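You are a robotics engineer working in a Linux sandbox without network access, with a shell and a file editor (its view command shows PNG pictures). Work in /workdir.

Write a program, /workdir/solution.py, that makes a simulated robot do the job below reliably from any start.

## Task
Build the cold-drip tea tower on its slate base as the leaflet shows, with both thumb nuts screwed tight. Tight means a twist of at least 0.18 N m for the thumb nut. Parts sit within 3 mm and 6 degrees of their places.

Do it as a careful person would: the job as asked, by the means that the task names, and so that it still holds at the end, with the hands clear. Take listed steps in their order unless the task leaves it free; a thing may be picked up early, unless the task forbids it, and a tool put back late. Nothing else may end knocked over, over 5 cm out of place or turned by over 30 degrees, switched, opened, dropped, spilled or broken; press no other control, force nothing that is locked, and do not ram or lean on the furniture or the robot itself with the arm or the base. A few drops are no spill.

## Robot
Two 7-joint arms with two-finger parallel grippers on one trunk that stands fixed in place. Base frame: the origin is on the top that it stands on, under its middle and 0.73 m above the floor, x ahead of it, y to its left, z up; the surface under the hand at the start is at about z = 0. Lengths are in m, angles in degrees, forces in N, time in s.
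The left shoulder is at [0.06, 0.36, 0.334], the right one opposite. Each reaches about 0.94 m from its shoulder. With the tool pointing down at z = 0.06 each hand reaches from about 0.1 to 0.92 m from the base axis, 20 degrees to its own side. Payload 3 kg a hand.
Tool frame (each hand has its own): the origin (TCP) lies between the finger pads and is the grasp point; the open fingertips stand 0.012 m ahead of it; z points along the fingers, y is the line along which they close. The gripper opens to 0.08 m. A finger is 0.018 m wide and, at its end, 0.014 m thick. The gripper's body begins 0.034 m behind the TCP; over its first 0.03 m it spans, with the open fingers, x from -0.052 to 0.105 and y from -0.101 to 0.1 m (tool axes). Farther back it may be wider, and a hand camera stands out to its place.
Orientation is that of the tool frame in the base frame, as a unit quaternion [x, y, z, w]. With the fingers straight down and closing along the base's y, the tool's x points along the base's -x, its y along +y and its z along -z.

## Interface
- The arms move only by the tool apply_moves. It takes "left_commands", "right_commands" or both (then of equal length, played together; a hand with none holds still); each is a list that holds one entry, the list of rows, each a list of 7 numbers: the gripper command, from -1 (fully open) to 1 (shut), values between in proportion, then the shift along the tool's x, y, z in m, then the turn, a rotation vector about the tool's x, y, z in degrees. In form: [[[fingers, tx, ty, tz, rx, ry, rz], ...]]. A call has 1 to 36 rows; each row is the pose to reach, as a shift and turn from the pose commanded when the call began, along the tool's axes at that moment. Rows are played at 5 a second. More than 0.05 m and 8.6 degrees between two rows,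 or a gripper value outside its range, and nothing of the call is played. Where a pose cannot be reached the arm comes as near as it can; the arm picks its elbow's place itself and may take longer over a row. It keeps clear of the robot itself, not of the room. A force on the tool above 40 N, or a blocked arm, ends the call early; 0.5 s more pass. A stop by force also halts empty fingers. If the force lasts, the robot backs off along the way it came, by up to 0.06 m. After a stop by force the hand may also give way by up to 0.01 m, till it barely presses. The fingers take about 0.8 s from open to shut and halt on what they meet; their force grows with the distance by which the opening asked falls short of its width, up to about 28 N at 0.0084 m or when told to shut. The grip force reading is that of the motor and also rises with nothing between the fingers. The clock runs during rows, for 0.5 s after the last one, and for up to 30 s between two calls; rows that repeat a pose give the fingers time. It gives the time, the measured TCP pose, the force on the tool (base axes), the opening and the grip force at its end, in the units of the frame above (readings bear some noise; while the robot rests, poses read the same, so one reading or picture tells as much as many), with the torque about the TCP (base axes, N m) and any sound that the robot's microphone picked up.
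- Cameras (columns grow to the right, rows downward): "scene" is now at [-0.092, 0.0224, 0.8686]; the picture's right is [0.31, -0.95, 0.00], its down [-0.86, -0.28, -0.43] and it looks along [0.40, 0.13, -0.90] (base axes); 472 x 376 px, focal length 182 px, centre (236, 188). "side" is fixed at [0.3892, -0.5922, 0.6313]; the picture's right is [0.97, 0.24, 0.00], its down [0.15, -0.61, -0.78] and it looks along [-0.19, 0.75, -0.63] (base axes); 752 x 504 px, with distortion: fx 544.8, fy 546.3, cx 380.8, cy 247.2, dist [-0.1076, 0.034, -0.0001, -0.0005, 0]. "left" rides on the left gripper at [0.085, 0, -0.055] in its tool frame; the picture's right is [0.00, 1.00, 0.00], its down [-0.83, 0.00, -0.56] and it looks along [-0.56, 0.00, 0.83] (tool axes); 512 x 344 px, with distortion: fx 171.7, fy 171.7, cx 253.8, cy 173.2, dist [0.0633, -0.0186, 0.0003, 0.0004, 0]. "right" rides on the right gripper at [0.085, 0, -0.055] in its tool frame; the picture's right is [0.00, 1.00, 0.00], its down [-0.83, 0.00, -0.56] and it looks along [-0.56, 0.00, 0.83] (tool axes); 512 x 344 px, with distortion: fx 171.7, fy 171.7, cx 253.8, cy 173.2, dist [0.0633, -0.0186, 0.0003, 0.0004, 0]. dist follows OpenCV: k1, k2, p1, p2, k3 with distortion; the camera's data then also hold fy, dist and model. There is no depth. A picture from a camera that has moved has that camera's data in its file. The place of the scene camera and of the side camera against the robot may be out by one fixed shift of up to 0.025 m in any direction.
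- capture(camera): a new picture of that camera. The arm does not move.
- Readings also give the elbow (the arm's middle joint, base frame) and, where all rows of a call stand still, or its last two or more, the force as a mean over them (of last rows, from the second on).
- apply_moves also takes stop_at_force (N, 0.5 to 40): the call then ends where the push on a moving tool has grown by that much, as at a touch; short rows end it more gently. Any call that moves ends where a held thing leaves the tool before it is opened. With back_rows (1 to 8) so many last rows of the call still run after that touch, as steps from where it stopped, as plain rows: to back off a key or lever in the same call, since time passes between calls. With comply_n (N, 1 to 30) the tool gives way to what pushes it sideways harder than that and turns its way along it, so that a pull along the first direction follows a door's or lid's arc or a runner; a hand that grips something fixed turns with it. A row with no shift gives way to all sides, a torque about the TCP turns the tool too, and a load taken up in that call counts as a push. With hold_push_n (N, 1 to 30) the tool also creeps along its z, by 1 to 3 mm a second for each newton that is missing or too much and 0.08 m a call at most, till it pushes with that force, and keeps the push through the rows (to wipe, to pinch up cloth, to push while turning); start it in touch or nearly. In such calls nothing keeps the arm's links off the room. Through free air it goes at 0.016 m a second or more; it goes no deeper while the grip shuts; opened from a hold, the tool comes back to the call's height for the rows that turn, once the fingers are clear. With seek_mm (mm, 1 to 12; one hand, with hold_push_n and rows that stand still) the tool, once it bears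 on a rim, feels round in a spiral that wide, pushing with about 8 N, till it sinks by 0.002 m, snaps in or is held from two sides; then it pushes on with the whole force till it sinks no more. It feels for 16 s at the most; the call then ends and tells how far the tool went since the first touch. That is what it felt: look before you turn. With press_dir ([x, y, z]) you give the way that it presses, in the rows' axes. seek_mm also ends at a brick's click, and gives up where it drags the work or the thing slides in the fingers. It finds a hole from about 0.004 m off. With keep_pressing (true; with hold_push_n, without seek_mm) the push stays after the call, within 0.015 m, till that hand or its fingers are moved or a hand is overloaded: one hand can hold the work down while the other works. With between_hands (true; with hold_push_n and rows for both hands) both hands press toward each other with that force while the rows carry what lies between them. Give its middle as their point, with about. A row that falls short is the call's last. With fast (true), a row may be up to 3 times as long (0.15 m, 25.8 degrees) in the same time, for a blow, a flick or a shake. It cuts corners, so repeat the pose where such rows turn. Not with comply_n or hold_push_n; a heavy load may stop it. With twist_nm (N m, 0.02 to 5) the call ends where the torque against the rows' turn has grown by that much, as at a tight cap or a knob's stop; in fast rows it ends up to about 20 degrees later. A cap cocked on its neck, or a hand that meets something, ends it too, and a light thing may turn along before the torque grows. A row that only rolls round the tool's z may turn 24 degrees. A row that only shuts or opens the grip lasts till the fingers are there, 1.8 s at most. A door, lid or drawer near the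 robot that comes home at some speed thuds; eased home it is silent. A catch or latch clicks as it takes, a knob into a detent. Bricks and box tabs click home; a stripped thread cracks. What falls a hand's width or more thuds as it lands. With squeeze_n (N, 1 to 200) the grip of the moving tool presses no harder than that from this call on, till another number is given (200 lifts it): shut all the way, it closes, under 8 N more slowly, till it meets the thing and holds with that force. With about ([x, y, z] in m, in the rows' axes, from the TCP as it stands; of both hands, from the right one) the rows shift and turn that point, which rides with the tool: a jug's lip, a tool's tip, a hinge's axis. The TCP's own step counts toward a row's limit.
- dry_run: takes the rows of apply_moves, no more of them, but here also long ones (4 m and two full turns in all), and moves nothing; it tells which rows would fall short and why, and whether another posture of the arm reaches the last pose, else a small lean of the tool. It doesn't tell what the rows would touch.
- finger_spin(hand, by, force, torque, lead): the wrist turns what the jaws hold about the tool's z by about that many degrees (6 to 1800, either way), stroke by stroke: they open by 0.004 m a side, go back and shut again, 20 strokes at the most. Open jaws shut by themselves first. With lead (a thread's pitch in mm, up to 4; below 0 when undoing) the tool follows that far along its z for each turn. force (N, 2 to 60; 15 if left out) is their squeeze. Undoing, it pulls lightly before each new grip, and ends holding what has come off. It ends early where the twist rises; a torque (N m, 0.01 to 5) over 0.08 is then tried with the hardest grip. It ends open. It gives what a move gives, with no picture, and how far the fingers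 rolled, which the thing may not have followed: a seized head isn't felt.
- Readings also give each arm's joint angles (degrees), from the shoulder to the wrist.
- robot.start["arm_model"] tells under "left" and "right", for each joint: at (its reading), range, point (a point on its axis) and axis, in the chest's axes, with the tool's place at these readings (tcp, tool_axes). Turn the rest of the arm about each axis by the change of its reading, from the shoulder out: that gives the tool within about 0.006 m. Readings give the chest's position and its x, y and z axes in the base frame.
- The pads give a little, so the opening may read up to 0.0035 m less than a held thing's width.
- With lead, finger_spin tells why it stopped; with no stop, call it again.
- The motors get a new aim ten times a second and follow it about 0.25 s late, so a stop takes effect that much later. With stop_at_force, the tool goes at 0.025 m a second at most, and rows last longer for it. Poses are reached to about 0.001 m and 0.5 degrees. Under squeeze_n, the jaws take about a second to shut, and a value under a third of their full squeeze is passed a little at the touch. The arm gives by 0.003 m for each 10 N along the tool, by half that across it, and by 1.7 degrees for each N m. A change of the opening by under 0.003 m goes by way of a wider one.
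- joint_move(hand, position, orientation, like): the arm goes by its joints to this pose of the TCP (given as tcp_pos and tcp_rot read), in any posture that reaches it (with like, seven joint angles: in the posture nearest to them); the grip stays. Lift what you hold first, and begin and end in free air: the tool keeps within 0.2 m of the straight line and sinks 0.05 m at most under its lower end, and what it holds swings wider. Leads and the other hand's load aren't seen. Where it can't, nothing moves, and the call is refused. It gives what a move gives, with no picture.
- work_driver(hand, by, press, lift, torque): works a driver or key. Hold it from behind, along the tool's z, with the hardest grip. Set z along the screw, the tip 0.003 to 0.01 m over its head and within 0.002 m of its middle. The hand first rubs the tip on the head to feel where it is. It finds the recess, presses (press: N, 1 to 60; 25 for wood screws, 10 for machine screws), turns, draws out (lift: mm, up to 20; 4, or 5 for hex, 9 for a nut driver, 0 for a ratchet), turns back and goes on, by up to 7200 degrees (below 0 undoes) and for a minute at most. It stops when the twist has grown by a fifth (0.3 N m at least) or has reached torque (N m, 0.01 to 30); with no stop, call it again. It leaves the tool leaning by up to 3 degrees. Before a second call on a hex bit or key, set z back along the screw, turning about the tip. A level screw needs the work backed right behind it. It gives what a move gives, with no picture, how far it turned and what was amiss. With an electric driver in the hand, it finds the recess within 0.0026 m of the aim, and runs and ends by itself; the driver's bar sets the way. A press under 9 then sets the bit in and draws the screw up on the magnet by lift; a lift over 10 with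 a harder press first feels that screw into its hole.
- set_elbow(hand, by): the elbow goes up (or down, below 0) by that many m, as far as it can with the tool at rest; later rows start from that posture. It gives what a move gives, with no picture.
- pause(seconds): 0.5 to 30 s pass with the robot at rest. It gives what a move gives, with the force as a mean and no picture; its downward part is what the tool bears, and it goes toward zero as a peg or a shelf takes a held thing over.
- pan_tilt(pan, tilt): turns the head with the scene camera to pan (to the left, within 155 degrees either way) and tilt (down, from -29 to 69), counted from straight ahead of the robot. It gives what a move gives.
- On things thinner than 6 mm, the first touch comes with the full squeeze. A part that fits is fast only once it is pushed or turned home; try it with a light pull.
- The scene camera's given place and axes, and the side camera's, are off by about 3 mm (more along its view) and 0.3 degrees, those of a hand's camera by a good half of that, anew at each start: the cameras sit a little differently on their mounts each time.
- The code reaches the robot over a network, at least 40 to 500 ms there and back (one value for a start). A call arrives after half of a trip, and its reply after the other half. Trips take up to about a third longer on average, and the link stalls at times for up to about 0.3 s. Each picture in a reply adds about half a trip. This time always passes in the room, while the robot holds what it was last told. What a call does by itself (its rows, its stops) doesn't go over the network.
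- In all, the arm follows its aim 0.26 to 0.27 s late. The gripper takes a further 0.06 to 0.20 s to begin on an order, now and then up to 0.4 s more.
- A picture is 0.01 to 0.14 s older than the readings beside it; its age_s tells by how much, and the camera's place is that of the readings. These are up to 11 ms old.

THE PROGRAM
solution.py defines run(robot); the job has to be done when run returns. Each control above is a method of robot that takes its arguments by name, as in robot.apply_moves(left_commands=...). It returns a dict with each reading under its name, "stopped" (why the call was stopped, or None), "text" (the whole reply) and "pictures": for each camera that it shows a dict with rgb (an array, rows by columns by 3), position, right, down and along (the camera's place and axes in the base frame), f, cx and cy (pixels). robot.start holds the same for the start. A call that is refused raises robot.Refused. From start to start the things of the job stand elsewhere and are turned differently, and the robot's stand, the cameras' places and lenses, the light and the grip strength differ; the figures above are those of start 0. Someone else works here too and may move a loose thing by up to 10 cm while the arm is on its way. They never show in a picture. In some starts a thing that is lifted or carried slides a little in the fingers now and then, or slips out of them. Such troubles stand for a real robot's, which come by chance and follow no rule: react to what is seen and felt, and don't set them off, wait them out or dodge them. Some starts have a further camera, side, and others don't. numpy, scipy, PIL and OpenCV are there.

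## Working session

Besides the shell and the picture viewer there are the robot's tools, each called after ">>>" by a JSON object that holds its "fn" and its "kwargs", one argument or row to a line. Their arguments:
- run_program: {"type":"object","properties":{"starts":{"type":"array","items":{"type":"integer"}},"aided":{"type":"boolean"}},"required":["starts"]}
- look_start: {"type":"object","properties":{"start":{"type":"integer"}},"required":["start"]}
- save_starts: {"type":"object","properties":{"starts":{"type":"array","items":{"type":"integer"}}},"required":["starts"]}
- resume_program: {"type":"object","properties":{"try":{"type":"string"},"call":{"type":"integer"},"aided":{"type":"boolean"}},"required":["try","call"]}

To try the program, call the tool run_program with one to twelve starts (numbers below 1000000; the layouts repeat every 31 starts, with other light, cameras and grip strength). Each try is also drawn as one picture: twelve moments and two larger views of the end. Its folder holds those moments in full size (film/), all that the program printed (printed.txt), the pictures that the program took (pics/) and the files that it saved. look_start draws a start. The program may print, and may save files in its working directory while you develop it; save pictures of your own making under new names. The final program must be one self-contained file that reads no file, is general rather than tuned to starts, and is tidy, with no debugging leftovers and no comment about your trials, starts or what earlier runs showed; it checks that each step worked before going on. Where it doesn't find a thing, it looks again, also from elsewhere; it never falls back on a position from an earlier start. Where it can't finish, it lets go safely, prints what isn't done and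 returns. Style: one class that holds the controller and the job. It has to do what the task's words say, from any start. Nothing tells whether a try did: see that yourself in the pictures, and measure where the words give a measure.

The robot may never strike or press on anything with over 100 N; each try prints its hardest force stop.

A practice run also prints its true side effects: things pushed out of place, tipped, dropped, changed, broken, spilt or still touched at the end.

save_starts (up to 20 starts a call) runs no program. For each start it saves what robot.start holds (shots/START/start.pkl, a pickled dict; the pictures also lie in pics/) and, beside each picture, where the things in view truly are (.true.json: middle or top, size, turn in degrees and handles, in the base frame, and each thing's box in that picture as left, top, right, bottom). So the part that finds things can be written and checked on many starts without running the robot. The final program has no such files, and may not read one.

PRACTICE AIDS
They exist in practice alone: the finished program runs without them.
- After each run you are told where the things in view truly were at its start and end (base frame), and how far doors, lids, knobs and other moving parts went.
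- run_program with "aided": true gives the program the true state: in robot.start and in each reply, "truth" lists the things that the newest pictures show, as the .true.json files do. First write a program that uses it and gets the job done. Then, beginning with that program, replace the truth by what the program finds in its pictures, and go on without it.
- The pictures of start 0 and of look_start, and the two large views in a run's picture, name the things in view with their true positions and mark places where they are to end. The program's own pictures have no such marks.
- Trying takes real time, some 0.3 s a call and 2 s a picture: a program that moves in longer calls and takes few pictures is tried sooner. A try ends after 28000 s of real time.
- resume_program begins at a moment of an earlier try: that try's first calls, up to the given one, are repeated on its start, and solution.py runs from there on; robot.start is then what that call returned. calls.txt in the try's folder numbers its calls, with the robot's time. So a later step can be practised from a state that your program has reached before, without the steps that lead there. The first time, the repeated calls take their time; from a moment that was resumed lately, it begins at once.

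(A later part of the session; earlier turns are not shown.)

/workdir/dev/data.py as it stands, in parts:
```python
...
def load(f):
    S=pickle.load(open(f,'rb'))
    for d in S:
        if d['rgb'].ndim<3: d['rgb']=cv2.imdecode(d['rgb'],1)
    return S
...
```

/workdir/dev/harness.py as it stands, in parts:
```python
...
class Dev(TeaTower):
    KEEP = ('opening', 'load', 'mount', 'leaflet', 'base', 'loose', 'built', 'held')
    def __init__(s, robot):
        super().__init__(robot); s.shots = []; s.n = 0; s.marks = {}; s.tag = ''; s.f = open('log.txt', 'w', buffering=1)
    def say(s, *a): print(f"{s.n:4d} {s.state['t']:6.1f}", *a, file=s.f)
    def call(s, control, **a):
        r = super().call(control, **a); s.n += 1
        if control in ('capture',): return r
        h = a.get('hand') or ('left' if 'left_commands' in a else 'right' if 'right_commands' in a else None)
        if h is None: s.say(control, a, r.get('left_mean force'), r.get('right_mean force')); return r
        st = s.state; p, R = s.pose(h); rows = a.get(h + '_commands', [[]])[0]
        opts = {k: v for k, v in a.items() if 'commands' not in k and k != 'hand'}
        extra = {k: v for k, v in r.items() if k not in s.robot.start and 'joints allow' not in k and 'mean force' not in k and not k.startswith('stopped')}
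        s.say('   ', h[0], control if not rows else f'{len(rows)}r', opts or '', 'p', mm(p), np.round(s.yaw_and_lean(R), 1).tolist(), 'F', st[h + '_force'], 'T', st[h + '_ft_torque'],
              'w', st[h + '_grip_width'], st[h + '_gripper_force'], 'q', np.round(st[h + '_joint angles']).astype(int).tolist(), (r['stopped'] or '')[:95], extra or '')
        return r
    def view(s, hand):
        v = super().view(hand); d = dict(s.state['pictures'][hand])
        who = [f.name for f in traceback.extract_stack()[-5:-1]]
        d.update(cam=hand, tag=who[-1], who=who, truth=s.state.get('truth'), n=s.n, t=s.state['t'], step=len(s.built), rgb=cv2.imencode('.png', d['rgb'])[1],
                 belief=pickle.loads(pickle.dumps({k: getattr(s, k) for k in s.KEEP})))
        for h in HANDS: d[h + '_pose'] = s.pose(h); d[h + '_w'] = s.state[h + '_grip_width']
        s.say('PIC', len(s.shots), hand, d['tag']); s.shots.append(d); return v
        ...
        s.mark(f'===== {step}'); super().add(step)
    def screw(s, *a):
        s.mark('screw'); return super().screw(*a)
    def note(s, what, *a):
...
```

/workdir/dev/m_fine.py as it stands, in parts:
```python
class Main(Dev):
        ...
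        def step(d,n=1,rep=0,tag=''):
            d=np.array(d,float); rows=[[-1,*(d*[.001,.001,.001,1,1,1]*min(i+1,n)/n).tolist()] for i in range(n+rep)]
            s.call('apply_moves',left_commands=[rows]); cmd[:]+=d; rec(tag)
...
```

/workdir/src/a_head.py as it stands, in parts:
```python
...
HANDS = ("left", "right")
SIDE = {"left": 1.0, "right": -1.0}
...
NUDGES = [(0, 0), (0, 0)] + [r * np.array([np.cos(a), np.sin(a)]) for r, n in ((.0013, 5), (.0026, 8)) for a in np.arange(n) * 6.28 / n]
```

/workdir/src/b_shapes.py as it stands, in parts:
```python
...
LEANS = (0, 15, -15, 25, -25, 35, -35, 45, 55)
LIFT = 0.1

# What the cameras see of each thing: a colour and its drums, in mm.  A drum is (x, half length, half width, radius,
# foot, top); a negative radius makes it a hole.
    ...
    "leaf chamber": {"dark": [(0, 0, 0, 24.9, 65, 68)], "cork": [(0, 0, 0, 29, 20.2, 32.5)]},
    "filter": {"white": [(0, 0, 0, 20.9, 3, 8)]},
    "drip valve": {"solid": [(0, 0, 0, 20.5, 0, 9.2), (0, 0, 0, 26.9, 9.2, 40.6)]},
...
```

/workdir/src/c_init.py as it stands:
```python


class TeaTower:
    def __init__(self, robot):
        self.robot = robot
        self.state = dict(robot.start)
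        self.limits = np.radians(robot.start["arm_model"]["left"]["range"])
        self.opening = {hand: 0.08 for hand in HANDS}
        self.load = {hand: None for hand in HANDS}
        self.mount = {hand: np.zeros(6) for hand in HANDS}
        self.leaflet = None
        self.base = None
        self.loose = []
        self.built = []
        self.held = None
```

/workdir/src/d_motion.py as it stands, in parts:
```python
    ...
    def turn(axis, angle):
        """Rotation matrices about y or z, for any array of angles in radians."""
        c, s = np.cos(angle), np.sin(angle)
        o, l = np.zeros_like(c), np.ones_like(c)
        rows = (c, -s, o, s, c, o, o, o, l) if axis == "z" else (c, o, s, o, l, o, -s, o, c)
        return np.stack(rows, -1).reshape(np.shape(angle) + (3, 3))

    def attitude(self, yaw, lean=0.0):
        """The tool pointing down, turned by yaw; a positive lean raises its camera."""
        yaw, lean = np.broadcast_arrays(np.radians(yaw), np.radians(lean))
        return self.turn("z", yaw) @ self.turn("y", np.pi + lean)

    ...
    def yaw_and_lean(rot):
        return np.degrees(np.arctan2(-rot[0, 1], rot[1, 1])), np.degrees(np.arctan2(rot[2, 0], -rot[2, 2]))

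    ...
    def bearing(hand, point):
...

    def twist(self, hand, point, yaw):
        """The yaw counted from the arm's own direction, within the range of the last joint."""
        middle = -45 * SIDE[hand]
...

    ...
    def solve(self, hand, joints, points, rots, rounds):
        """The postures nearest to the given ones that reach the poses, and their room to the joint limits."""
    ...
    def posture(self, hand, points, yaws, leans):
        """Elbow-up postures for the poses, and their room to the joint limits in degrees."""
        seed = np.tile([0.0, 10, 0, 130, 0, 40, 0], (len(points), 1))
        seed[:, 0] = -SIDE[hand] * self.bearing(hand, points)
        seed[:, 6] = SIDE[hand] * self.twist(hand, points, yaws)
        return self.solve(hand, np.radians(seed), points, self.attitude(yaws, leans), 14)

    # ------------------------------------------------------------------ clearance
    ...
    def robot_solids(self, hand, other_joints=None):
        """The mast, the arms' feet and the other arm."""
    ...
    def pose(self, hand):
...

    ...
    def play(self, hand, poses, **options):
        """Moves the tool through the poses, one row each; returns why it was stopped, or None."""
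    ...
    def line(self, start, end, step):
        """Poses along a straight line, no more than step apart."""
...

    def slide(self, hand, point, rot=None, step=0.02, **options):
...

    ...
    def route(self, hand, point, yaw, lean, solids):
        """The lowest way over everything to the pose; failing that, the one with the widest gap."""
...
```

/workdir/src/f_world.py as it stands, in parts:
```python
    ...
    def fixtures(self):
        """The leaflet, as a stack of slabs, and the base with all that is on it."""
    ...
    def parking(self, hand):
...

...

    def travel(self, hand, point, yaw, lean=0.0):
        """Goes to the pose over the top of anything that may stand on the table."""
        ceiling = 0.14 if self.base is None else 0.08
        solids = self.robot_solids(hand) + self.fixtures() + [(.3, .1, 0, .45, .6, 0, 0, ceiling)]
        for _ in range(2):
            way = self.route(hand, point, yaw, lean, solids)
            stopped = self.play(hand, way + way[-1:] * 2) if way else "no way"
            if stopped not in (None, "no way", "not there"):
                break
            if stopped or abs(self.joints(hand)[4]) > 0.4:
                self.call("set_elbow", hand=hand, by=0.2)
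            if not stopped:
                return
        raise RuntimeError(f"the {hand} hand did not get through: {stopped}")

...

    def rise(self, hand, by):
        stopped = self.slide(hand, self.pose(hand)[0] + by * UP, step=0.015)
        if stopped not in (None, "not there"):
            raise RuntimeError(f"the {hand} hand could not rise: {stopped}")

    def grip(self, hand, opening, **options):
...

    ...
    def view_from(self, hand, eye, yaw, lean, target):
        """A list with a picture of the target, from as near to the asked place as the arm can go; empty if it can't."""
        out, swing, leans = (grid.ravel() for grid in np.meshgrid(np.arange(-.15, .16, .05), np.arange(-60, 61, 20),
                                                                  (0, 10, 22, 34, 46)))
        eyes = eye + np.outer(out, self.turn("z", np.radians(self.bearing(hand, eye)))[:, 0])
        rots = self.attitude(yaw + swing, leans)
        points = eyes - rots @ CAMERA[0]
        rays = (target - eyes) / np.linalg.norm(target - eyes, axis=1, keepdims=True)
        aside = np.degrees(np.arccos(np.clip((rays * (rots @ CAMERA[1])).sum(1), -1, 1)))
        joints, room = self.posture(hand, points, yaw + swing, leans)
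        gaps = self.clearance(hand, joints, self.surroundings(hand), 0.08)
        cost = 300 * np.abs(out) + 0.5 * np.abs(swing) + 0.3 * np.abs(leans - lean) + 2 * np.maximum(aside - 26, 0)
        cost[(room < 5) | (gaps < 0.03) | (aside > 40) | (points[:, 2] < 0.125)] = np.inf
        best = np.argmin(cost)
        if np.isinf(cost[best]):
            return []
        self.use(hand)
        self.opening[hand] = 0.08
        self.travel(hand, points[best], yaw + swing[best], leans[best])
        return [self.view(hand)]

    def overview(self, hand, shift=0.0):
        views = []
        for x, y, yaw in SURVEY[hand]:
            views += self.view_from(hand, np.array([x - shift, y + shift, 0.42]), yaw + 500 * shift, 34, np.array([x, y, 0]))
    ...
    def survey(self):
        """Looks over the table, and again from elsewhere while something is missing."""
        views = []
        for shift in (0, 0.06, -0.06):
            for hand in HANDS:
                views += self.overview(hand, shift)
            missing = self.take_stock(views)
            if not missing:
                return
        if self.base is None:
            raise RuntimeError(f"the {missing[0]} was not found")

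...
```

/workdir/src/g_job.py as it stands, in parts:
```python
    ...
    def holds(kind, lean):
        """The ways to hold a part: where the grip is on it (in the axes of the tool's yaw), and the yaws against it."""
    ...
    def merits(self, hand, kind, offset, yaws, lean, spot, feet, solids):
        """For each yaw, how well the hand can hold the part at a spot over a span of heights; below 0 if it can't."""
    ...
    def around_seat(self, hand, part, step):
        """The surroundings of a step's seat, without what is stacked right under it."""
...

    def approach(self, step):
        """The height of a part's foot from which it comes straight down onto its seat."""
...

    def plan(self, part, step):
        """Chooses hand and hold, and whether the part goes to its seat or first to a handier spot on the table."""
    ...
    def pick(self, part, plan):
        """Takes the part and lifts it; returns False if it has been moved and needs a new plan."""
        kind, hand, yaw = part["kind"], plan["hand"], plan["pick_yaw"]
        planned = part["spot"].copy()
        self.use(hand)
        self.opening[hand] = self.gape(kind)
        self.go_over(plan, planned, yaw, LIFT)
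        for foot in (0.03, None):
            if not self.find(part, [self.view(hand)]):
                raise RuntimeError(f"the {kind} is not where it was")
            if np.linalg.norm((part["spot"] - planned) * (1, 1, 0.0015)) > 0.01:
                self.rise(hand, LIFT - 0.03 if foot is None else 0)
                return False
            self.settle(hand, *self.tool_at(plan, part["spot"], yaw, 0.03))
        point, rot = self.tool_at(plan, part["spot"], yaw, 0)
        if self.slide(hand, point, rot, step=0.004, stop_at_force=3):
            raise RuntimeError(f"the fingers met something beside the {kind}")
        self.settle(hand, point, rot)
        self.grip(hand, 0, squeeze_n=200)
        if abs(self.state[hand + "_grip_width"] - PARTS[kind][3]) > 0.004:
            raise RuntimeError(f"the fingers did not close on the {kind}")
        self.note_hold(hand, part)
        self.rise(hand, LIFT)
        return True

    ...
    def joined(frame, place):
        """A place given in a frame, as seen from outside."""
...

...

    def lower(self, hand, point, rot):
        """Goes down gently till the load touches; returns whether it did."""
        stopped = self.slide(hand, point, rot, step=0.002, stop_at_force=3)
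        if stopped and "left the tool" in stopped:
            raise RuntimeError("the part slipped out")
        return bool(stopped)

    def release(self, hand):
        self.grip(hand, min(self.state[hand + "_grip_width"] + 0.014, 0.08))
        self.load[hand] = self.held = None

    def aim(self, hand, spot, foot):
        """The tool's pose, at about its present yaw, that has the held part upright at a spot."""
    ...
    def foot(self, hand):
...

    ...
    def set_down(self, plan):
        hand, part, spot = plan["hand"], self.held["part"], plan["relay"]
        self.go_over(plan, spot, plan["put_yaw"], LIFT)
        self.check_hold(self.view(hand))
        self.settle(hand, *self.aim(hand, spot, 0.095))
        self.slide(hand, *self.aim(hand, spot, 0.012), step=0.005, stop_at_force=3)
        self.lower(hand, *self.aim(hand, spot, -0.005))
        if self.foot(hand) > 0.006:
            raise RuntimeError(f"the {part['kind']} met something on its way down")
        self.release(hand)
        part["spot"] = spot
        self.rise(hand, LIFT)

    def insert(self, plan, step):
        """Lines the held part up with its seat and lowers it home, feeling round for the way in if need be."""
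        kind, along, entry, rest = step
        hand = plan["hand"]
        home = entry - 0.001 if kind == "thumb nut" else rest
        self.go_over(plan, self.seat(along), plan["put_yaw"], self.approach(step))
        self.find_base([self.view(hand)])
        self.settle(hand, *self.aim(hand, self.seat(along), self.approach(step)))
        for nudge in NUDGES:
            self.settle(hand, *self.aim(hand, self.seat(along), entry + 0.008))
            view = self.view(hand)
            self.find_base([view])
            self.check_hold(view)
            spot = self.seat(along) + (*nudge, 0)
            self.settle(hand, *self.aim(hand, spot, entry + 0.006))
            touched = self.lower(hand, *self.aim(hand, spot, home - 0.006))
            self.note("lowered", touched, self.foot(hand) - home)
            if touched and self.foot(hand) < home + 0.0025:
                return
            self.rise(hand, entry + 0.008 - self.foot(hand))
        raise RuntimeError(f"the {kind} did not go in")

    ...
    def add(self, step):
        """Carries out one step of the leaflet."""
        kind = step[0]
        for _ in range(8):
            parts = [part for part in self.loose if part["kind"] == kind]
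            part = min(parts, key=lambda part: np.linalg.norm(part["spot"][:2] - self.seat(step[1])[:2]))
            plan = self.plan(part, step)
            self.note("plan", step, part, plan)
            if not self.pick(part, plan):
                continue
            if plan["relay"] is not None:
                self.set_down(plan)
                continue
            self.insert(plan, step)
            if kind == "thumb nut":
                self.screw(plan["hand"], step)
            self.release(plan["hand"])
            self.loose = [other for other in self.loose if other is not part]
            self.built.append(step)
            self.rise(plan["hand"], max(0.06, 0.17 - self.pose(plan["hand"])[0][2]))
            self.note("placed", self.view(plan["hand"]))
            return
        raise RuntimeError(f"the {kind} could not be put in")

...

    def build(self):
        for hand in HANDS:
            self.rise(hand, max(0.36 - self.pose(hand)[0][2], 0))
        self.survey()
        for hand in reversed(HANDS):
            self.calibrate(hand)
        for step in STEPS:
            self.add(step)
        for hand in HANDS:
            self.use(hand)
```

```bash
cd /workdir && for s in 21; do echo == $s; grep -E " [lr] ([0-9][0-9]r|set_elbow)" runs/009_start$s/log.txt | sed -E "s/ F \[.* q / q /; s/\] +\{.*/]/; s/\{'by': 0.2\}//" | awk '{$2="";print}' | cut -c1-110 | head -60; done
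```

```text
== 21
3  r 23r p [-50.9, -779.5, 361.2] [-104.5, 0.2] q [-70, -25, -32, 136, -14, 66, 12]
4  l 17r p [508.9, 418.9, 327.0] [0.1, 34.1] q [4, 6, -11, 110, -3, 98, -6]
6  l 11r p [291.5, 451.1, 326.9] [0.1, 34.1] q [1, -32, -14, 148, -12, 98, -7]
8  l 18r p [226.2, 70.5, 326.8] [-44.9, 33.6] q [33, -17, 21, 134, 10, 95, 5]
10  l 13r p [487.3, 106.2, 326.1] [-20.3, 34.3] q [20, 14, 10, 100, 3, 101, 9]
12  l 36r p [-27.2, 788.6, 360.1] [101.8, 0.6] q [-51, -29, -45, 135, -21, 69, 18]
14  l set_elbow p [-50.2, 779.6, 360.0] [104.8, -0.0] q [-69, -25, -32, 136, -15, 66, 12]
15  r 34r p [492.6, -200.4, 324.0] [-0.1, 34.0] q [-4, 7, 21, 110, 7, 96, 16]
17  r 13r p [226.1, -123.1, 327.6] [45.1, 34.1] q [12, -28, 36, 140, 13, 98, -7]
19  r 16r p [269.6, -53.8, 230.4] [-29.3, 9.9] q [1, -32, 52, 155, 42, 58, 50]
20  r set_elbow p [269.8, -53.8, 230.2] [-29.2, 9.9] q [24, -24, 29, 156, 28, 50, 61]
22  r 18r p [261.3, 1.1, 185.6] [60.9, 0.3] q [33, -9, 29, 153, 8, 36, -6]
24  r 18r p [209.7, -21.0, 230.1] [150.8, 10.0] q [48, -23, 23, 158, -2, 45, -81]
26  r 36r p [102.6, -784.0, 343.1] [-73.9, 1.2] q [-46, -26, -35, 138, -15, 65, 2]
28  l 36r p [360.5, 42.4, 250.7] [-120.3, 8.5] q [20, -13, 29, 144, -3, 50, -70]
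31  l 18r p [256.1, -79.2, 186.1] [-66.0, -0.1] q [26, 3, 39, 140, -3, 38, 2]
33  l 18r p [269.7, -25.0, 230.2] [24.1, 10.1] q [23, -11, 36, 145, 22, 48, 67]
35  l 27r p [434.5, 188.1, 114.3] [-120.1, 0.2] q [9, 4, 16, 154, -3, 22, -93]
43  l 27r p [461.6, 140.1, 113.8] [-0.0, -0.2] q [14, 9, 14, 146, -5, 25, 32]
51  l 12r p [477.5, 142.1, 116.1] [30.0, 0.0] q [14, 11, 13, 143, -6, 26, 62]
59  l 36r p [224.9, 73.6, 163.8] [-143.5, -0.0] q [59, -19, 1, 168, 1, 30, -84]
60  l 27r p [170.3, -182.8, 173.7] [120.0, 0.0] q [84, 14, -5, 126, 2, 40, -163]
68  l 36r p [153.0, -105.4, 181.9] [-119.9, 0.2] q [58, 2, 20, 142, -1, 37, -40]
77  l 33r p [168.7, -180.6, 175.3] [-0.3, -0.1] q [67, 14, 12, 126, -4, 40, 81]
85  l 23r p [469.6, -18.3, 124.3] [-119.7, -0.0] q [23, 21, 20, 125, -12, 35, -68]
93  l 23r p [470.1, -22.5, 126.3] [-0.1, -0.1] q [44, 20, 0, 125, 0, 34, 43]
101  l 13r p [471.0, -20.3, 125.5] [60.3, -0.1] q [55, 21, -12, 125, 7, 35, 98]
109  l 36r p [636.0, 577.7, 296.1] [-114.9, -0.5] q [3, 15, -25, 106, 8, 61, -141]
110  l 10r p [633.1, 597.0, 116.6] [-119.9, 0.2] q [-2, 31, -21, 112, 16, 40, -153]
118  l 23r p [631.7, 595.6, 115.2] [0.0, -0.1] q [17, 38, -42, 110, 36, 45, -45]
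119  l set_elbow p [631.7, 595.7, 115.6] [0.0, 0.1] q [-12, 30, -11, 112, 9, 39, -28]
127  l 18r p [633.4, 596.0, 114.3] [89.9, 0.3] q [3, 33, -26, 111, 22, 41, 53]
135  l 32r p [-49.7, 779.7, 362.6] [104.4, 0.1] q [-45, -36, -52, 135, -29, 72, 24]
136  l set_elbow p [-49.4, 779.7, 362.5] [104.4, 0.1] q [-80, -23, -22, 136, -9, 66, 8]
137  r 28r p [497.8, -355.5, 192.3] [-0.3, 0.0] q [-1, -5, 2, 148, 0, 37, 1]
145  r 18r p [498.1, -356.3, 187.9] [89.7, 0.0] q [3, -5, -3, 148, 0, 36, -89]
153  r 18r p [499.5, -356.4, 191.2] [179.9, 0.0] q [8, -5, -7, 148, -1, 37, -178]
161  r 32r p [333.7, 190.9, 190.9] [0.0, -0.1] q [58, 21, 6, 112, -3, 47, 66]
169  r 18r p [331.9, 188.6, 190.1] [89.8, -0.1] q [44, 22, 20, 113, -10, 47, -19]
177  r 18r p [332.9, 188.5, 188.5] [-180.0, -0.1] q [31, 25, 34, 112, -18, 48, -104]
185  r 32r p [189.5, 105.9, 156.6] [0.5, -0.0] q [56, 6, 18, 141, -4, 33, 76]
193  r 18r p [187.7, 105.2, 156.1] [89.9, -0.0] q [48, 7, 26, 141, -6, 33, -11]
201  r 23r p [185.9, 107.1, 155.9] [-150.1, -0.2] q [38, 8, 36, 140, -8, 34, -129]
209  r 36r p [312.9, 278.7, 379.3] [36.1, 0.3] q [48, 27, 26, 78, -11, 79, 38]
210  r 17r p [348.4, 321.8, 175.1] [-0.2, -0.2] q [55, 45, 17, 76, -14, 61, 74]
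218  r 18r p [347.6, 319.1, 176.7] [90.0, 0.0] q [44, 48, 32, 76, -27, 63, -10]
219  r set_elbow p [347.6, 319.2, 176.8] [90.0, -0.1] q [62, 43, 7, 77, -6, 59, -20]
227  r 18r p [347.5, 320.0, 175.6] [179.8, 0.1] q [51, 46, 22, 76, -18, 61, -104]
235  r 32r p [420.1, -294.2, 176.1] [-0.1, 0.2] q [19, -15, -9, 162, -4, 33, 13]
243  r 18r p [419.5, -292.9, 178.1] [89.9, -0.0] q [30, -16, -22, 162, -11, 34, -72]
251  r 23r p [416.7, -291.4, 177.6] [-149.7, -0.3] q [50, -20, -44, 161, -24, 36, -182]
252  r set_elbow p [416.7, -291.5, 177.5] [-149.9, -0.3] q [41, -18, -33, 162, -17, 35, -187]
```

```bash
cd /workdir && python - <<'E'
def sub(p,a,b):
    s=open(p).read(); assert s.count(a)==1,(p,a,s.count(a)); open(p,'w').write(s.replace(a,b))
sub('src/b_shapes.py','(0, 0, 0, 20.9, 3, 8)','(0, 0, 0, 20.6, 4.3, 7.8)')
sub('src/b_shapes.py','LIFT = 0.1\n','LIFT = 0.1\nLEAD = 0.002\n')
sub('src/c_init.py',"        self.held = None\n","        self.held = None\n        self.barred = []\n")
sub('src/d_motion.py','''        return self.solve(hand, np.radians(seed), points, self.attitude(yaws, leans), 14)
''','''        rots = self.attitude(yaws, leans)
        joints, room = self.solve(hand, np.radians(seed), points, rots, 14)
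        for who, point, rot in self.barred:
            room[(who == hand) & (np.linalg.norm((points - point)[:, :2], axis=1) < 0.03) & ((rots * rot).sum((1, 2)) > 2.9)] = -90
        return joints, room
''')
s=open('src/f_world.py').read()
a=s.index('    def travel('); b=s.index('    def rise(')
s=s[:a]+'''    def give_up(self, hand, point, rot, why):
        """Keeps later plans away from a pose that the hand could not get to."""
        self.barred.append((hand, point, rot))
        raise RuntimeError(f"the {hand} hand did not get through: {why}")

    def travel(self, hand, point, yaw, lean=0.0):
        """Goes to the pose over the top of anything that may stand on the table."""
        ceiling = 0.14 if self.base is None else 0.08
        solids = self.robot_solids(hand) + self.fixtures() + [(.3, .1, 0, .45, .6, 0, 0, ceiling)]
        for _ in range(2):
            way = self.route(hand, point, yaw, lean, solids)
            stopped = self.play(hand, way + way[-1:] * 2) if way else "no way"
            if stopped not in (None, "no way", "not there"):
                raise RuntimeError(f"the {hand} hand was held up: {stopped}")
            if stopped or abs(self.joints(hand)[4]) > 0.3:
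                self.call("set_elbow", hand=hand, by=0.2)
            if not stopped:
                return
        self.give_up(hand, point, self.attitude(yaw, lean), stopped)

    def park(self, hand):
        point, yaw = self.parking(hand)
        if np.linalg.norm(self.pose(hand)[0] - point) > 0.03:
            self.travel(hand, point, yaw)
            like = self.posture(hand, point[None], np.array([yaw]), np.zeros(1))[0][0]
            self.call("joint_move", hand=hand, position=point.tolist(), like=np.degrees(like).tolist(),
                      orientation=Rotation.from_matrix(self.attitude(yaw)).as_quat().tolist())

    def use(self, hand):
        self.park(HANDS[hand == "left"])

    def settle(self, hand, point, rot, tip=np.zeros(3)):
        """Goes straight to the pose, then shifts away what is left over at a tip that rides with the tool."""
        goal = point + rot @ tip
        if Rotation.from_matrix(self.pose(hand)[1].T @ rot).magnitude() < 0.007:
            rot = self.pose(hand)[1]
        for _ in range(4):
            now = self.pose(hand)
            miss = goal - now[0] - now[1] @ tip
            if np.linalg.norm(miss * (1, 1, 0.5)) < 0.0006 and np.allclose(rot, now[1], atol=0.007):
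                return
            stopped = self.play(hand, self.line(now, (goal - rot @ tip, rot), 0.015))
            if stopped not in (None, "not there"):
                raise RuntimeError(f"the {hand} hand was held up: {stopped}")
            if Rotation.from_matrix(self.pose(hand)[1].T @ rot).magnitude() < 0.012:
                rot = self.pose(hand)[1]
        if np.linalg.norm(goal - self.pose(hand)[0] - self.pose(hand)[1] @ tip) > 0.002:
            self.give_up(hand, point, rot, "not there")

'''+s[b:]
sub('src/e_vision.py','XXXX','') if False else None
s=s.replace('''        self.use(hand)
        self.opening[hand] = 0.08
        self.travel(hand, points[best], yaw + swing[best], leans[best])
        return [self.view(hand)]
''','''        self.use(hand)
        self.opening[hand] = 0.08
        try:
            self.travel(hand, points[best], yaw + swing[best], leans[best])
        except RuntimeError:
            return []
        return [self.view(hand)]
''')
open('src/f_world.py','w').write(s)

s=open('src/g_job.py').read()
s=s.replace('''        if self.slide(hand, point, rot, step=0.004, stop_at_force=3):
            raise RuntimeError(f"the fingers met something beside the {kind}")
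        self.settle(hand, point, rot)
''','''        if self.sink(hand, point[2], 0.003) not in (None, "not there"):
            raise RuntimeError(f"the fingers met something beside the {kind}")
        self.settle(hand, point, rot)
''')
a=s.index('    def lower('); b=s.index('    def release(')
s=s[:a]+'''    def sink(self, hand, height, step):
        """Goes straight down to a height, or till it touches; returns why it was stopped, or None."""
        stopped = self.slide(hand, [*self.pose(hand)[0][:2], height], step=step, stop_at_force=3)
        if stopped and "left the tool" in stopped:
            raise RuntimeError("the part slipped out")
        return stopped

    def lower(self, hand, foot, step=0.002):
        """Lowers the held part till its foot is at a height; returns whether it touched something on the way."""
        return self.sink(hand, self.pose(hand)[0][2] + foot - self.foot(hand), step) not in (None, "not there")

    def carry(self, hand, spot, foot):
        """Brings the held part's foot right over a spot, with the part upright."""
        self.settle(hand, *self.aim(hand, spot, foot), tip=self.held["place"][0])

'''+s[b:]
s=s.replace('''        self.settle(hand, *self.aim(hand, spot, 0.095))
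        self.slide(hand, *self.aim(hand, spot, 0.012), step=0.005, stop_at_force=3)
        self.lower(hand, *self.aim(hand, spot, -0.005))
''','''        self.carry(hand, spot, LIFT)
        if not self.lower(hand, 0.012, 0.005):
            self.lower(hand, -0.005)
''')
s=s.replace('''        self.settle(hand, *self.aim(hand, self.seat(along), self.approach(step)))
        for nudge in NUDGES:
            self.settle(hand, *self.aim(hand, self.seat(along), entry + 0.008))
''','''        self.carry(hand, self.seat(along), self.approach(step))
        for nudge in NUDGES:
            self.carry(hand, self.seat(along), entry + 0.008)
''')
s=s.replace('''            self.settle(hand, *self.aim(hand, spot, entry + 0.006))
            touched = self.lower(hand, *self.aim(hand, spot, home - 0.006))
''','''            self.carry(hand, spot, entry + 0.007)
            touched = self.lower(hand, home - 0.006)
''')
a=s.index('    def screw('); b=s.index('    def build(')
s=s[:a]+'''    def stroke(self, hand, part, step):
        """The yaws between which the hand can turn clockwise on a nut."""
        seat = self.seat(step[1])
        yaws = self.bearing(hand, seat) - 45 * SIDE[hand] + np.arange(140, -141, -10)
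        good = self.merits(hand, step[0], self.holds(step[0], 0)[0][0], yaws, 0, seat, (step[3], self.approach(step)),
                           self.around_seat(hand, part, step)) > 0.9
        bounds = np.flatnonzero(np.diff(np.r_[0, good, 0])).reshape(-1, 2)
        if not len(bounds):
            return 0, 0
        first, end = bounds[np.argmax(np.diff(bounds))]
        return yaws[first], yaws[end - 1]

    def roll(self, hand, angle, pace, feed=0.0, **options):
        """Turns the tool clockwise about its own axis; returns how far it went, and whether it was stopped."""
        point, rot = self.pose(hand)
        angles = np.linspace(0, angle, int(abs(angle) / pace) + 2)[1:]
        stopped = self.play(hand, [(point + feed * a / 360 * rot[:, 2], rot @ self.turn("z", np.radians(a))) for a in angles], **options)
        short = (self.yaw_and_lean(self.pose(hand)[1])[0] - self.yaw_and_lean(rot)[0] + angle + 20) % 360 - 20
        return angle - short, stopped not in (None, "not there")

    def screw(self, hand, part, step):
        """Runs the nut down its rod stroke by stroke, and tightens it till the wrist feels the twist."""
        first, last = self.stroke(hand, part, step)
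        axis = self.joined(self.pose(hand), self.held["place"])[0]
        height, width = self.pose(hand)[0][2], self.state[hand + "_grip_width"]
        lowest = height - self.foot(hand) + step[3]
        total, snug = 0, False
        self.load[hand] = self.held = None
        while total < 4000:
            if snug:
                turned, stopped = self.roll(hand, min(first - last, 70), 2, twist_nm=0.3)
                self.call("pause", seconds=0.5)
                self.note("tight", turned, stopped, self.state[hand + "_ft_torque"])
                if stopped:
                    return
            else:
                turned, snug = self.roll(hand, first - last, 23, LEAD, twist_nm=0.1, squeeze_n=10)
            total += turned
            self.note("stroke", turned, total, snug)
            self.grip(hand, width + 0.01)
            self.roll(hand, -turned, 23)
            self.settle(hand, np.array([*axis[:2], max(height - LEAD * total / 360, lowest)]), self.attitude(first))
            self.grip(hand, 0, squeeze_n=200 if snug else 10)
        raise RuntimeError("the thumb nut did not get tight")

'''+s[b:]
s=s.replace('''            self.insert(plan, step)
            if kind == "thumb nut":
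                self.screw(plan["hand"], step)
''','''            if kind == "thumb nut":
                plan["put_yaw"] = self.stroke(plan["hand"], part, step)[0] - self.base[2]
            self.insert(plan, step)
            if kind == "thumb nut":
                self.screw(plan["hand"], part, step)
''')
s=s.replace('''        for hand in HANDS:
            self.use(hand)
''','''        for hand in HANDS:
            self.park(hand)
''')
open('src/g_job.py','w').write(s)
sub('dev/harness.py',"'built', 'held')","'built', 'held', 'barred')")
sub('dev/harness.py',"if k not in","if k not in") if False else None
sub('dev/harness.py',"""opts = {k: v for k, v in a.items() if 'commands' not in k and k != 'hand'}""","""opts = {k: v for k, v in a.items() if 'commands' not in k and k not in ('hand', 'position', 'orientation', 'like')}""")
E
dev/build.sh dev/harness.py && python -c "import solution"
```

```text
(no output)
```

>>> {"fn": "run_program", "kwargs": {
  "starts": [0,4,11,28],
  "aided": true
}}

```text
start 0: the program ran to its end; ended at 376 s after 199 calls; force stops 0; side effects: dt pillar1 is still touched; picture: runs/013_start0/film.png
truly, at the start (base frame, m): slate base middle [0.312, 0.151, 0.07], turned 3.0 degrees; carafe middle [0.395, 0.427, 0.04], turned 48.0 degrees; pillar middle [0.485, 0.234, 0.045], turned -172.0 degrees; pillar middle [0.32, -0.097, 0.045], turned 85.0 degrees; yoke middle [0.407, 0.312, 0.007], turned -3.0 degrees; leaf chamber middle [0.209, 0.353, 0.034], turned 102.0 degrees; filter middle [0.097, 0.07, 0.039], turned 20.0 degrees; drip valve middle [0.319, -0.002, 0.02], turned 145.0 degrees; water globe middle [0.475, 0.122, 0.037], turned -102.0 degrees; globe lid middle [0.432, -0.155, 0.014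], turned 94.0 degrees; thumb nut middle [0.155, 0.198, 0.011], turned 64.0 degrees; thumb nut middle [0.18, -0.154, 0.011], turned -154.0 degrees; leaflet middle [0.645, 0.164, 0.133], turned -92.0 degrees
truly, at the end (base frame, m): slate base middle [0.312, 0.151, 0.07], turned 3.0 degrees; carafe middle [0.312, 0.151, 0.06], turned -12.0 degrees; pillar middle [0.485, 0.234, 0.045], turned -172.0 degrees; pillar middle [0.244, 0.144, 0.192], turned 47.0 degrees; yoke middle [0.407, 0.312, 0.007], turned -3.0 degrees; leaf chamber middle [0.209, 0.353, 0.034], turned 102.0 degrees; filter middle [0.097, 0.07, 0.039], turned 20.0 degrees; drip valve middle [0.319, -0.002, 0.02], turned 145.0 degrees; water globe middle [0.475, 0.122, 0.037], turned -102.0 degrees; globe lid middle [0.432, -0.155, 0.014], turned 94.0 degrees; thumb nut middle [0.155, 0.198, 0.011], turned 64.0 degrees; thumb nut middle [0.18, -0.154, 0.011], turned -154.0 degrees; leaflet middle [0.645, 0.164, 0.133], turned -92.0 degrees
EXC RuntimeError('the pillar did not go in')
built 1 cpu 23

start 4: the program ran to its end; ended at 135 s after 43 calls; force stops 0; side effects: none; picture: runs/013_start4/film.png
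truly, at the start (base frame, m): slate base middle [0.235, -0.042, 0.07], turned -162.0 degrees; carafe middle [0.284, 0.195, 0.04], turned 60.0 degrees; pillar middle [0.152, 0.203, 0.045], turned -84.0 degrees; pillar middle [0.213, -0.172, 0.045], turned 152.0 degrees; yoke middle [0.475, 0.208, 0.007], turned -87.0 degrees; leaf chamber middle [0.319, 0.352, 0.034], turned 97.0 degrees; filter middle [0.43, -0.17, 0.039], turned 101.0 degrees; drip valve middle [0.37, -0.26, 0.02], turned 7.0 degrees; water globe middle [0.414, -0.061, 0.037], turned 96.0 degrees; globe lid middle [0.278, -0.278, 0.014], turned 162.0 degrees; thumb nut middle [0.429, 0.059, 0.011], turned -24.0 degrees; thumb nut middle [0.547, -0.278, 0.011], turned 107.0 degrees; leaflet middle [0.639, -0.02, 0.133], turned -90.0 degrees
truly, at the end (base frame, m): slate base middle [0.235, -0.042, 0.07], turned -162.0 degrees; carafe middle [0.284, 0.195, 0.04], turned 60.0 degrees; pillar middle [0.152, 0.203, 0.045], turned -84.0 degrees; pillar middle [0.213, -0.172, 0.045], turned 152.0 degrees; yoke middle [0.475, 0.208, 0.007], turned -87.0 degrees; leaf chamber middle [0.319, 0.352, 0.034], turned 97.0 degrees; filter middle [0.43, -0.17, 0.039], turned 101.0 degrees; drip valve middle [0.37, -0.26, 0.02], turned 7.0 degrees; water globe middle [0.414, -0.061, 0.037], turned 96.0 degrees; globe lid middle [0.278, -0.278, 0.014], turned 162.0 degrees; thumb nut middle [0.429, 0.059, 0.011], turned -24.0 degrees; thumb nut middle [0.547, -0.278, 0.011], turned 107.0 degrees; leaflet middle [0.639, -0.02, 0.133], turned -90.0 degrees
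EXC RuntimeError('the left hand did not get through: no way')
built 0 cpu 20

start 11: the program ran to its end; ended at 314 s after 188 calls; force stops 0; side effects: dt pillar1 is still touched; picture: runs/013_start11/film.png
truly, at the start (base frame, m): slate base middle [0.325, -0.07, 0.07], turned -90.0 degrees; carafe middle [0.197, -0.171, 0.04], turned 108.0 degrees; pillar middle [0.316, 0.272, 0.045], turned 153.0 degrees; pillar middle [0.447, -0.197, 0.045], turned -86.0 degrees; yoke middle [0.473, 0.236, 0.007], turned -93.0 degrees; leaf chamber middle [0.112, 0.127, 0.034], turned -43.0 degrees; filter middle [0.298, -0.31, 0.039], turned -72.0 degrees; drip valve middle [0.073, -0.18, 0.02], turned -21.0 degrees; water globe middle [0.484, -0.061, 0.037], turned 88.0 degrees; globe lid middle [0.4, -0.404, 0.014], turned -143.0 degrees; thumb nut middle [0.442, 0.042, 0.011], turned 64.0 degrees; thumb nut middle [0.351, -0.221, 0.011], turned 53.0 degrees; leaflet middle [0.643, -0.094, 0.133], turned -90.0 degrees
truly, at the end (base frame, m): slate base middle [0.325, -0.07, 0.07], turned -90.0 degrees; carafe middle [0.326, -0.07, 0.06], turned 108.0 degrees; pillar middle [0.316, 0.272, 0.045], turned 153.0 degrees; pillar middle [0.326, -0.144, 0.192], turned -104.0 degrees; yoke middle [0.473, 0.236, 0.007], turned -93.0 degrees; leaf chamber middle [0.112, 0.127, 0.034], turned -43.0 degrees; filter middle [0.298, -0.31, 0.039], turned -72.0 degrees; drip valve middle [0.073, -0.18, 0.02], turned -21.0 degrees; water globe middle [0.484, -0.061, 0.037], turned 88.0 degrees; globe lid middle [0.4, -0.404, 0.014], turned -143.0 degrees; thumb nut middle [0.442, 0.042, 0.011], turned 64.0 degrees; thumb nut middle [0.351, -0.221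, 0.011], turned 53.0 degrees; leaflet middle [0.643, -0.094, 0.133], turned -90.0 degrees
EXC RuntimeError('the pillar did not go in')
built 1 cpu 22

start 28: the program ran to its end; ended at 132 s after 45 calls; force stops 0; side effects: none; picture: runs/013_start28/film.png
truly, at the start (base frame, m): slate base middle [0.322, 0.175, 0.07], turned -89.0 degrees; pillar middle [0.192, 0.205, 0.045], turned 147.0 degrees; pillar middle [0.372, 0.348, 0.045], turned -179.0 degrees; yoke middle [0.474, 0.428, 0.007], turned -84.0 degrees; leaf chamber middle [0.36, 0.529, 0.034], turned -55.0 degrees; filter middle [0.129, 0.112, 0.039], turned -97.0 degrees; drip valve middle [0.462, 0.096, 0.02], turned 169.0 degrees; water globe middle [0.22, -0.004, 0.037], turned 59.0 degrees; globe lid middle [0.415, -0.045, 0.014], turned -76.0 degrees; thumb nut middle [0.437, 0.206, 0.011], turned 3.0 degrees; thumb nut middle [0.332, -0.052, 0.011], turned 14.0 degrees; leaflet middle [0.645, 0.165, 0.133], turned -89.0 degrees
truly, at the end (base frame, m): slate base middle [0.322, 0.175, 0.07], turned -89.0 degrees; carafe middle [0.089, 0.535, 0.04], turned 5.0 degrees; pillar middle [0.192, 0.205, 0.045], turned 147.0 degrees; pillar middle [0.372, 0.348, 0.045], turned -179.0 degrees; yoke middle [0.474, 0.428, 0.007], turned -84.0 degrees; leaf chamber middle [0.36, 0.529, 0.034], turned -55.0 degrees; filter middle [0.129, 0.112, 0.039], turned -97.0 degrees; drip valve middle [0.462, 0.096, 0.02], turned 169.0 degrees; water globe middle [0.22, -0.004, 0.037], turned 59.0 degrees; globe lid middle [0.415, -0.045, 0.014], turned -76.0 degrees; thumb nut middle [0.437, 0.206, 0.011], turned 3.0 degrees; thumb nut middle [0.332, -0.052, 0.011], turned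 14.0 degrees
EXC RuntimeError('the carafe is not where it was')
built 0 cpu 20
```

```bash
cd /workdir && cat > dev/lg.sh <<'E'
#!/bin/bash
# lg.sh run from to : compact log
sed -E "s/ T \[[^]]*\]//; s/'stop_at_force'/saf/; s/, the force on the tool changed.*/ TOUCH/; s/\{'(left|right) hand out of reach, approached as far as the arm can'/{OOR/; s/, /,/g" /workdir/runs/$1/log.txt | awk -v a=${2:-0} -v b=${3:-99999} '($1+0>=a && $1+0<=b && $1 ~ /^[0-9]+$/) || ($1 !~ /^[0-9]+$/ && b==99999)' | grep -v " PIC " | cut -c1-${W:-190}
E
chmod +x dev/lg.sh; dev/lg.sh 013_start0 36 95; dev/lg.sh 013_start4 38 | head -12;  dev/lg.sh 013_start28 38 | head -12
```

```text
  36  116.8     l 5r  p [290.9,123.4,230.8] [-129.4,10.0] F [0.0,-0.2,-0.5] w 0.0799 0.0 q [9,-39,45,163,22,50,-97]  
  37  118.3     l set_elbow {'by': 0.2} p [291.2,123.5,230.7] [-129.4,10.0] F [0.0,-0.2,0.0] w 0.0799 0.0 q [27,-32,25,164,4,47,-84]  {OOR: 'row 1'}
  39  123.2     l 18r  p [346.2,121.3,185.4] [-40.0,0.2] F [0.0,-0.6,0.5] w 0.0799 0.0 q [8,-18,34,160,17,36,-13]  
  40  124.8     l set_elbow {'by': 0.2} p [346.2,120.8,185.7] [-39.9,0.1] F [-0.8,-0.9,-0.5] w 0.0799 0.0 q [36,-15,4,160,2,35,-2]  {OOR: 'row 1'}
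  42  129.7     l 18r  p [335.6,177.1,230.7] [50.1,9.9] F [0.3,0.8,-0.4] w 0.0799 0.1 q [22,-29,9,163,19,49,67]  
  43  130.7     l set_elbow {'by': 0.2} p [335.6,177.1,230.7] [50.1,9.9] F [0.0,0.5,0.7] w 0.0799 0.2 q [22,-29,9,163,19,49,67]  {OOR: 'row 1'}
  44  130.7 BASE [0.3138,0.151,3.6405] err [1.8,0.0] 0.6 z [0.0,0.139] tilt 0
  44  130.7 CAL left [-1.7,0.2,-2.3,-1.5,-3.5,0.5] err [1.2,0.1] 0.3 z [0.0,0.139] tilt 0
  44  130.7 MARK ===== ('carafe',0,0.024,0.02)
  44  130.7 PLAN left lean -15 yaws 210.0 150.0 relay None at [396.2,427.0]
  45  139.6     l 36r  p [394.8,425.9,178.3] [-149.7,-14.9] F [-0.3,0.1,0.0] w 0.067 0.0 q [45,-24,-61,155,-20,53,-147]  
  46  141.1     l set_elbow {'by': 0.2} p [394.8,425.8,178.1] [-149.7,-14.9] F [0.1,0.2,-1.0] w 0.067 0.1 q [28,-17,-43,156,-8,51,-156]  {OOR: 'row 1'}
  47  141.1 FIND carafe True moved [-0.2,0.7] err [1.0,0.8] z [0.0,0.08] tilt 0
  48  143.2     l 5r  p [395.7,428.3,107.7] [-149.7,-14.9] F [-0.1,-0.3,0.4] w 0.067 0.1 q [34,0,-46,157,7,38,-169]  
  49  144.2     l 1r  p [396.0,427.3,108.0] [-149.7,-14.9] F [0.4,0.1,0.5] w 0.067 0.1 q [34,0,-46,157,7,38,-168]  
  50  144.2 FIND carafe True moved [0.1,0.5] err [1.1,1.2] z [0.0,0.08] tilt 0
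  51  145.6     l 1r  p [395.6,428.5,106.9] [-149.7,-14.9] F [0.1,0.3,-0.2] w 0.067 0.2 q [34,0,-46,157,7,38,-169]  
  52  146.5     l 1r  p [396.7,428.5,108.7] [-149.7,-14.9] F [1.4,0.4,0.0] w 0.067 0.0 q [34,0,-46,157,7,38,-169]  
  53  147.5     l 1r  p [395.9,428.2,108.3] [-149.7,-14.9] F [-0.9,-0.4,-0.6] w 0.067 0.1 q [34,0,-46,157,7,38,-168]  
  54  150.5     l 11r {saf: 3} p [396.0,428.3,76.8] [-149.7,-14.9] F [-0.3,-0.2,1.2] w 0.067 0.1 q [33,8,-43,156,20,34,-178]  
  55  152.4     l 1r {'squeeze_n': 200} p [396.1,428.2,76.9] [-149.7,-14.9] F [0.4,0.1,0.0] w 0.0475 27.6 q [33,8,-43,156,20,34,-178]  
  57  154.9     l 7r  p [395.0,429.5,176.8] [-149.7,-14.9] F [-0.7,0.2,-0.7] w 0.0473 27.4 q [29,-17,-44,156,-9,51,-156]  
  58  159.1     l 17r  p [314.9,150.8,242.7] [153.2,-15.0] F [0.0,0.1,-1.5] w 0.0473 27.7 q [57,-24,-19,154,-4,63,-164]  
  59  159.1 BASE [0.313,0.1511,3.2125] err [1.0,0.1] 0.2 z [0.0,0.139] tilt 0
  60  160.5     l 1r  p [312.9,150.8,242.2] [153.2,-15.0] F [0.4,0.5,-1.9] w 0.0473 27.5 q [57,-24,-19,154,-4,63,-164]  
  61  163.1     l 9r  p [313.9,151.5,108.7] [153.2,-15.0] F [0.7,0.4,-1.1] w 0.0473 27.7 q [59,-2,-21,159,4,38,-172]  
  62  164.0     l 1r  p [311.7,150.9,108.7] [153.2,-15.0] F [-0.1,0.0,-1.7] w 0.0473 27.4 q [59,-2,-21,160,4,38,-172]  
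  63  165.0     l 1r  p [312.7,151.1,109.4] [153.2,-15.0] F [-0.2,0.4,-1.1] w 0.0473 27.3 q [59,-3,-21,159,4,38,-172]  
  64  165.0 BASE [0.3132,0.1513,3.2254] err [1.2,0.3] 0.2 z [0.0,0.139] tilt 0
  64  165.0 HOLD carafe met 0.79 change [0.9,-0.2,-0.4] [0.1,0.1,-0.0] err [1.7,-0.9,0.5] tilt 0
  65  166.4     l 1r  p [313.3,150.9,108.6] [153.2,-15.0] F [0.6,-0.2,-0.6] w 0.0473 27.4 q [59,-2,-21,159,4,38,-172]  
  66  168.6     l 9r {saf: 3} p [313.6,150.8,99.3] [153.2,-15.0] F [0.0,-0.4,-1.8] w 0.0473 27.1 q [59,0,-20,159,5,36,-173] stopped in row 7 (left hand): the force on the tool changed by as 
  66  168.6 LOWERED True 0.0024
  67  169.7     l 1r  p [313.7,150.8,99.0] [153.2,-15.0] F [0.2,0.2,-0.7] w 0.0613 0.0 q [59,0,-20,159,5,36,-173]  
  68  171.5     l 5r  p [313.0,150.4,170.5] [153.2,-15.0] F [0.2,-0.5,0.8] w 0.0613 0.0 q [57,-14,-19,158,-2,50,-167]  
  69  171.5 PLACED carafe [0.0,0.0] [0.02,0.1] tilt 0 yaw -12.0 3.0
  69  171.5 MARK ===== ('pillar',-0.07,0.139,0.02)
  69  171.5 PLAN right lean 0 yaws 50.0 0.0 relay None at [322.2,-96.7]
  70  180.1     l 36r  p [222.2,731.7,311.1] [22.2,-3.8] F [0.6,-0.1,-0.2] w 0.0613 0.0 q [-35,-29,-31,148,-15,56,-33]  
  71  184.2     l 17r  p [-49.2,779.8,360.0] [104.7,0.0] F [0.0,0.2,-0.3] w 0.0613 0.0 q [-64,-26,-36,136,-17,67,14]  
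  72  186.3     l joint_move  p [-50.0,780.0,359.9] [104.5,-0.1] F [-0.2,0.7,0.1] w 0.0613 0.1 q [-102,-21,-3,137,-1,64,1]  
  73  194.3     r 36r  p [323.0,-96.9,190.0] [50.1,-0.1] F [0.5,-0.4,0.5] w 0.0462 0.0 q [-7,-26,57,158,34,42,-29]  
  74  195.5     r 2r  p [321.7,-96.4,189.7] [50.1,0.1] F [0.6,0.4,0.1] w 0.0462 0.0 q [-7,-26,57,158,34,42,-30]  
  75  196.9     r set_elbow {'by': 0.2} p [321.6,-96.4,189.6] [50.1,0.1] F [0.6,0.9,-0.4] w 0.0462 0.0 q [9,-20,39,160,21,38,-20]  {OOR: 'row 1'}
  76  196.9 FIND pillar True moved [-1.8,-1.1] err [0.4,-0.7] z [0.0,0.09] tilt 0
  77  199.1     r 5r  p [320.9,-97.3,120.4] [50.1,-0.2] F [-0.2,0.2,1.1] w 0.0462 0.0 q [2,-5,45,162,9,22,-11]  
  78  200.2     r 1r  p [320.1,-98.5,119.5] [49.9,-0.0] F [-0.7,0.9,0.0] w 0.0462 0.0 q [2,-4,45,162,8,22,-10]  
  79  201.1     r 1r  p [321.2,-98.4,121.0] [50.1,-0.0] F [-0.2,-0.1,0.1] w 0.0462 0.1 q [2,-5,45,162,8,22,-11]  
  80  202.1     r 1r  p [319.5,-97.3,119.9] [50.1,-0.0] F [0.2,0.6,-0.7] w 0.0462 0.1 q [2,-4,45,162,8,22,-10]  
  81  202.1 FIND pillar True moved [-0.2,0.2] err [0.2,-0.5] z [0.0,0.09] tilt 0
  82  203.4     r 1r  p [320.4,-97.1,119.6] [50.1,-0.0] F [0.4,-0.2,-0.4] w 0.0462 0.1 q [2,-4,45,162,8,22,-10]  
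  83  206.2     r 10r {saf: 3} p [320.5,-96.8,89.9] [49.9,-0.0] F [0.1,-0.3,0.4] w 0.0462 0.1 q [0,4,42,161,-12,16,4]  
  84  207.2     r 1r  p [320.4,-96.9,89.9] [49.9,-0.0] F [0.3,1.1,-0.1] w 0.0462 0.2 q [0,4,42,161,-12,16,4]  
  85  208.1     r 1r  p [319.9,-98.1,89.8] [49.9,-0.0] F [0.5,-0.1,-0.1] w 0.0462 0.0 q [0,4,42,161,-12,16,4]  
  86  209.1     r 1r  p [320.7,-97.9,89.7] [50.1,-0.0] F [-1.0,-0.3,0.0] w 0.0462 0.2 q [0,4,42,161,-12,16,4]  
  87  210.1     r 1r  p [320.4,-96.6,90.7] [50.1,-0.0] F [-0.1,0.5,0.7] w 0.0462 0.1 q [0,4,42,161,-11,16,4]  
  88  211.9     r 1r {'squeeze_n': 200} p [320.4,-96.6,90.7] [49.9,-0.0] F [0.2,-0.8,-0.3] w 0.0259 27.8 q [0,4,42,161,-11,16,4]  
  90  214.5     r 7r  p [319.8,-97.4,191.1] [49.9,0.1] F [0.7,0.7,-0.8] w 0.0259 28.5 q [9,-21,40,160,21,38,-20]  
  91  219.8     r 22r  p [243.4,147.1,255.4] [3.1,0.1] F [0.3,0.3,0.1] w 0.0259 27.8 q [1,11,71,126,-13,51,76]  
  92  219.8 BASE [0.3131,0.1503,3.3351] err [1.1,-0.7] 0.3 z [0.0,0.139] tilt 0
  93  221.2     r 1r  p [244.8,145.7,256.2] [3.1,0.1] F [0.4,-0.3,0.3] w 0.0259 27.7 q [0,11,71,126,-13,51,76]  
  94  222.3     r 2r  p [243.2,145.4,237.3] [3.2,0.1] F [0.0,0.3,-0.8] w 0.0259 27.9 q [3,14,68,127,-16,49,79]  
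  95  223.3     r 1r  p [244.8,146.8,237.5] [3.1,0.2] F [0.2,-0.2,0.0] w 0.0259 28.6 q [3,14,68,126,-17,50,79]  
  38  124.8     l set_elbow {'by': 0.2} p [254.7,-82.0,187.1] [-66.3,0.0] F [-0.4,0.0,-0.2] w 0.0797 0.0 q [-64,-3,131,140,4,38,-3]  {OOR: 'row 1'}
  40  130.0     l 18r  p [267.1,-28.0,230.3] [23.7,10.0] F [0.8,0.9,-0.9] w 0.0797 0.1 q [-72,14,131,146,-1,44,84]  
  41  130.0 BASE [0.2357,-0.0401,18.4666] err [0.7,1.9] 0.5 z [0.0,0.139] tilt 0
  41  130.0 CAL left [-1.3,1.1,2.0,-0.4,-0.7,0.1] err [0.2,0.5] 0.4 z [0.0,0.139] tilt 0
  41  130.0 MARK ===== ('carafe',0,0.024,0.02)
  41  130.0 PLAN right lean 0 yaws 50.0 40.0 relay None at [281.4,197.0]
  42  133.1     l set_elbow {'by': 0.2} p [267.1,-28.1,230.3] [23.5,10.0] F [-1.1,0.6,-1.0] w 0.0797 0.0 q [-72,14,131,146,-1,44,84]  {OOR: 'row 1'}
  43  135.2     l set_elbow {'by': 0.2} p [267.1,-28.1,230.3] [23.5,10.0] F [0.5,-0.3,-0.2] w 0.0797 0.0 q [-72,14,131,146,-1,44,84]  {OOR: 'row 1'}
  43  135.2 EXC Traceback (most recent call last):
  File "solution.py",line 1185,in run
    try: s.main()
         ~~~~~~^^
  39  119.2     l 18r  p [359.3,147.7,185.3] [-35.5,0.0] F [0.1,0.7,-0.9] w 0.0799 0.0 q [6,-19,33,161,17,36,-12]  
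  41  123.8     l 18r  p [341.4,202.8,231.1] [54.6,10.0] F [1.4,0.5,-0.2] w 0.0799 0.0 q [-6,-36,33,164,36,56,54]  
  42  125.2     l set_elbow {'by': 0.2} p [341.5,202.8,231.4] [55.0,10.0] F [0.7,-0.5,-0.1] w 0.0799 0.0 q [14,-32,13,165,22,50,65]  {OOR: 'row 1'}
  43  125.2 BASE [0.3223,0.1741,91.386] err [0.3,-0.9] 0.4 z [0.0,0.139] tilt 0
  43  125.2 CAL left [1.1,-0.4,1.4,0.0,0.8,-1.9] err [0.7,-0.8] 0.3 z [0.0,0.139] tilt 0
  43  125.2 MARK ===== ('carafe',0,0.024,0.02)
  43  125.2 PLAN left lean 55 yaws 80.0 230.0 relay [ 0.42 -0.2   0.  ] at [88.8,534.1]
  44  131.7     l 23r  p [89.1,535.0,179.0] [79.8,54.6] F [-0.5,0.4,0.2] w 0.0668 0.1 q [-35,-14,-48,159,-7,86,8]  
  45  131.7 FIND carafe False moved [0.0,0.0] err [-0.2,-0.9] z [0.0,0.08] tilt 0
  45  131.7 EXC Traceback (most recent call last):
  File "solution.py",line 1185,in run
    try: s.main()
```

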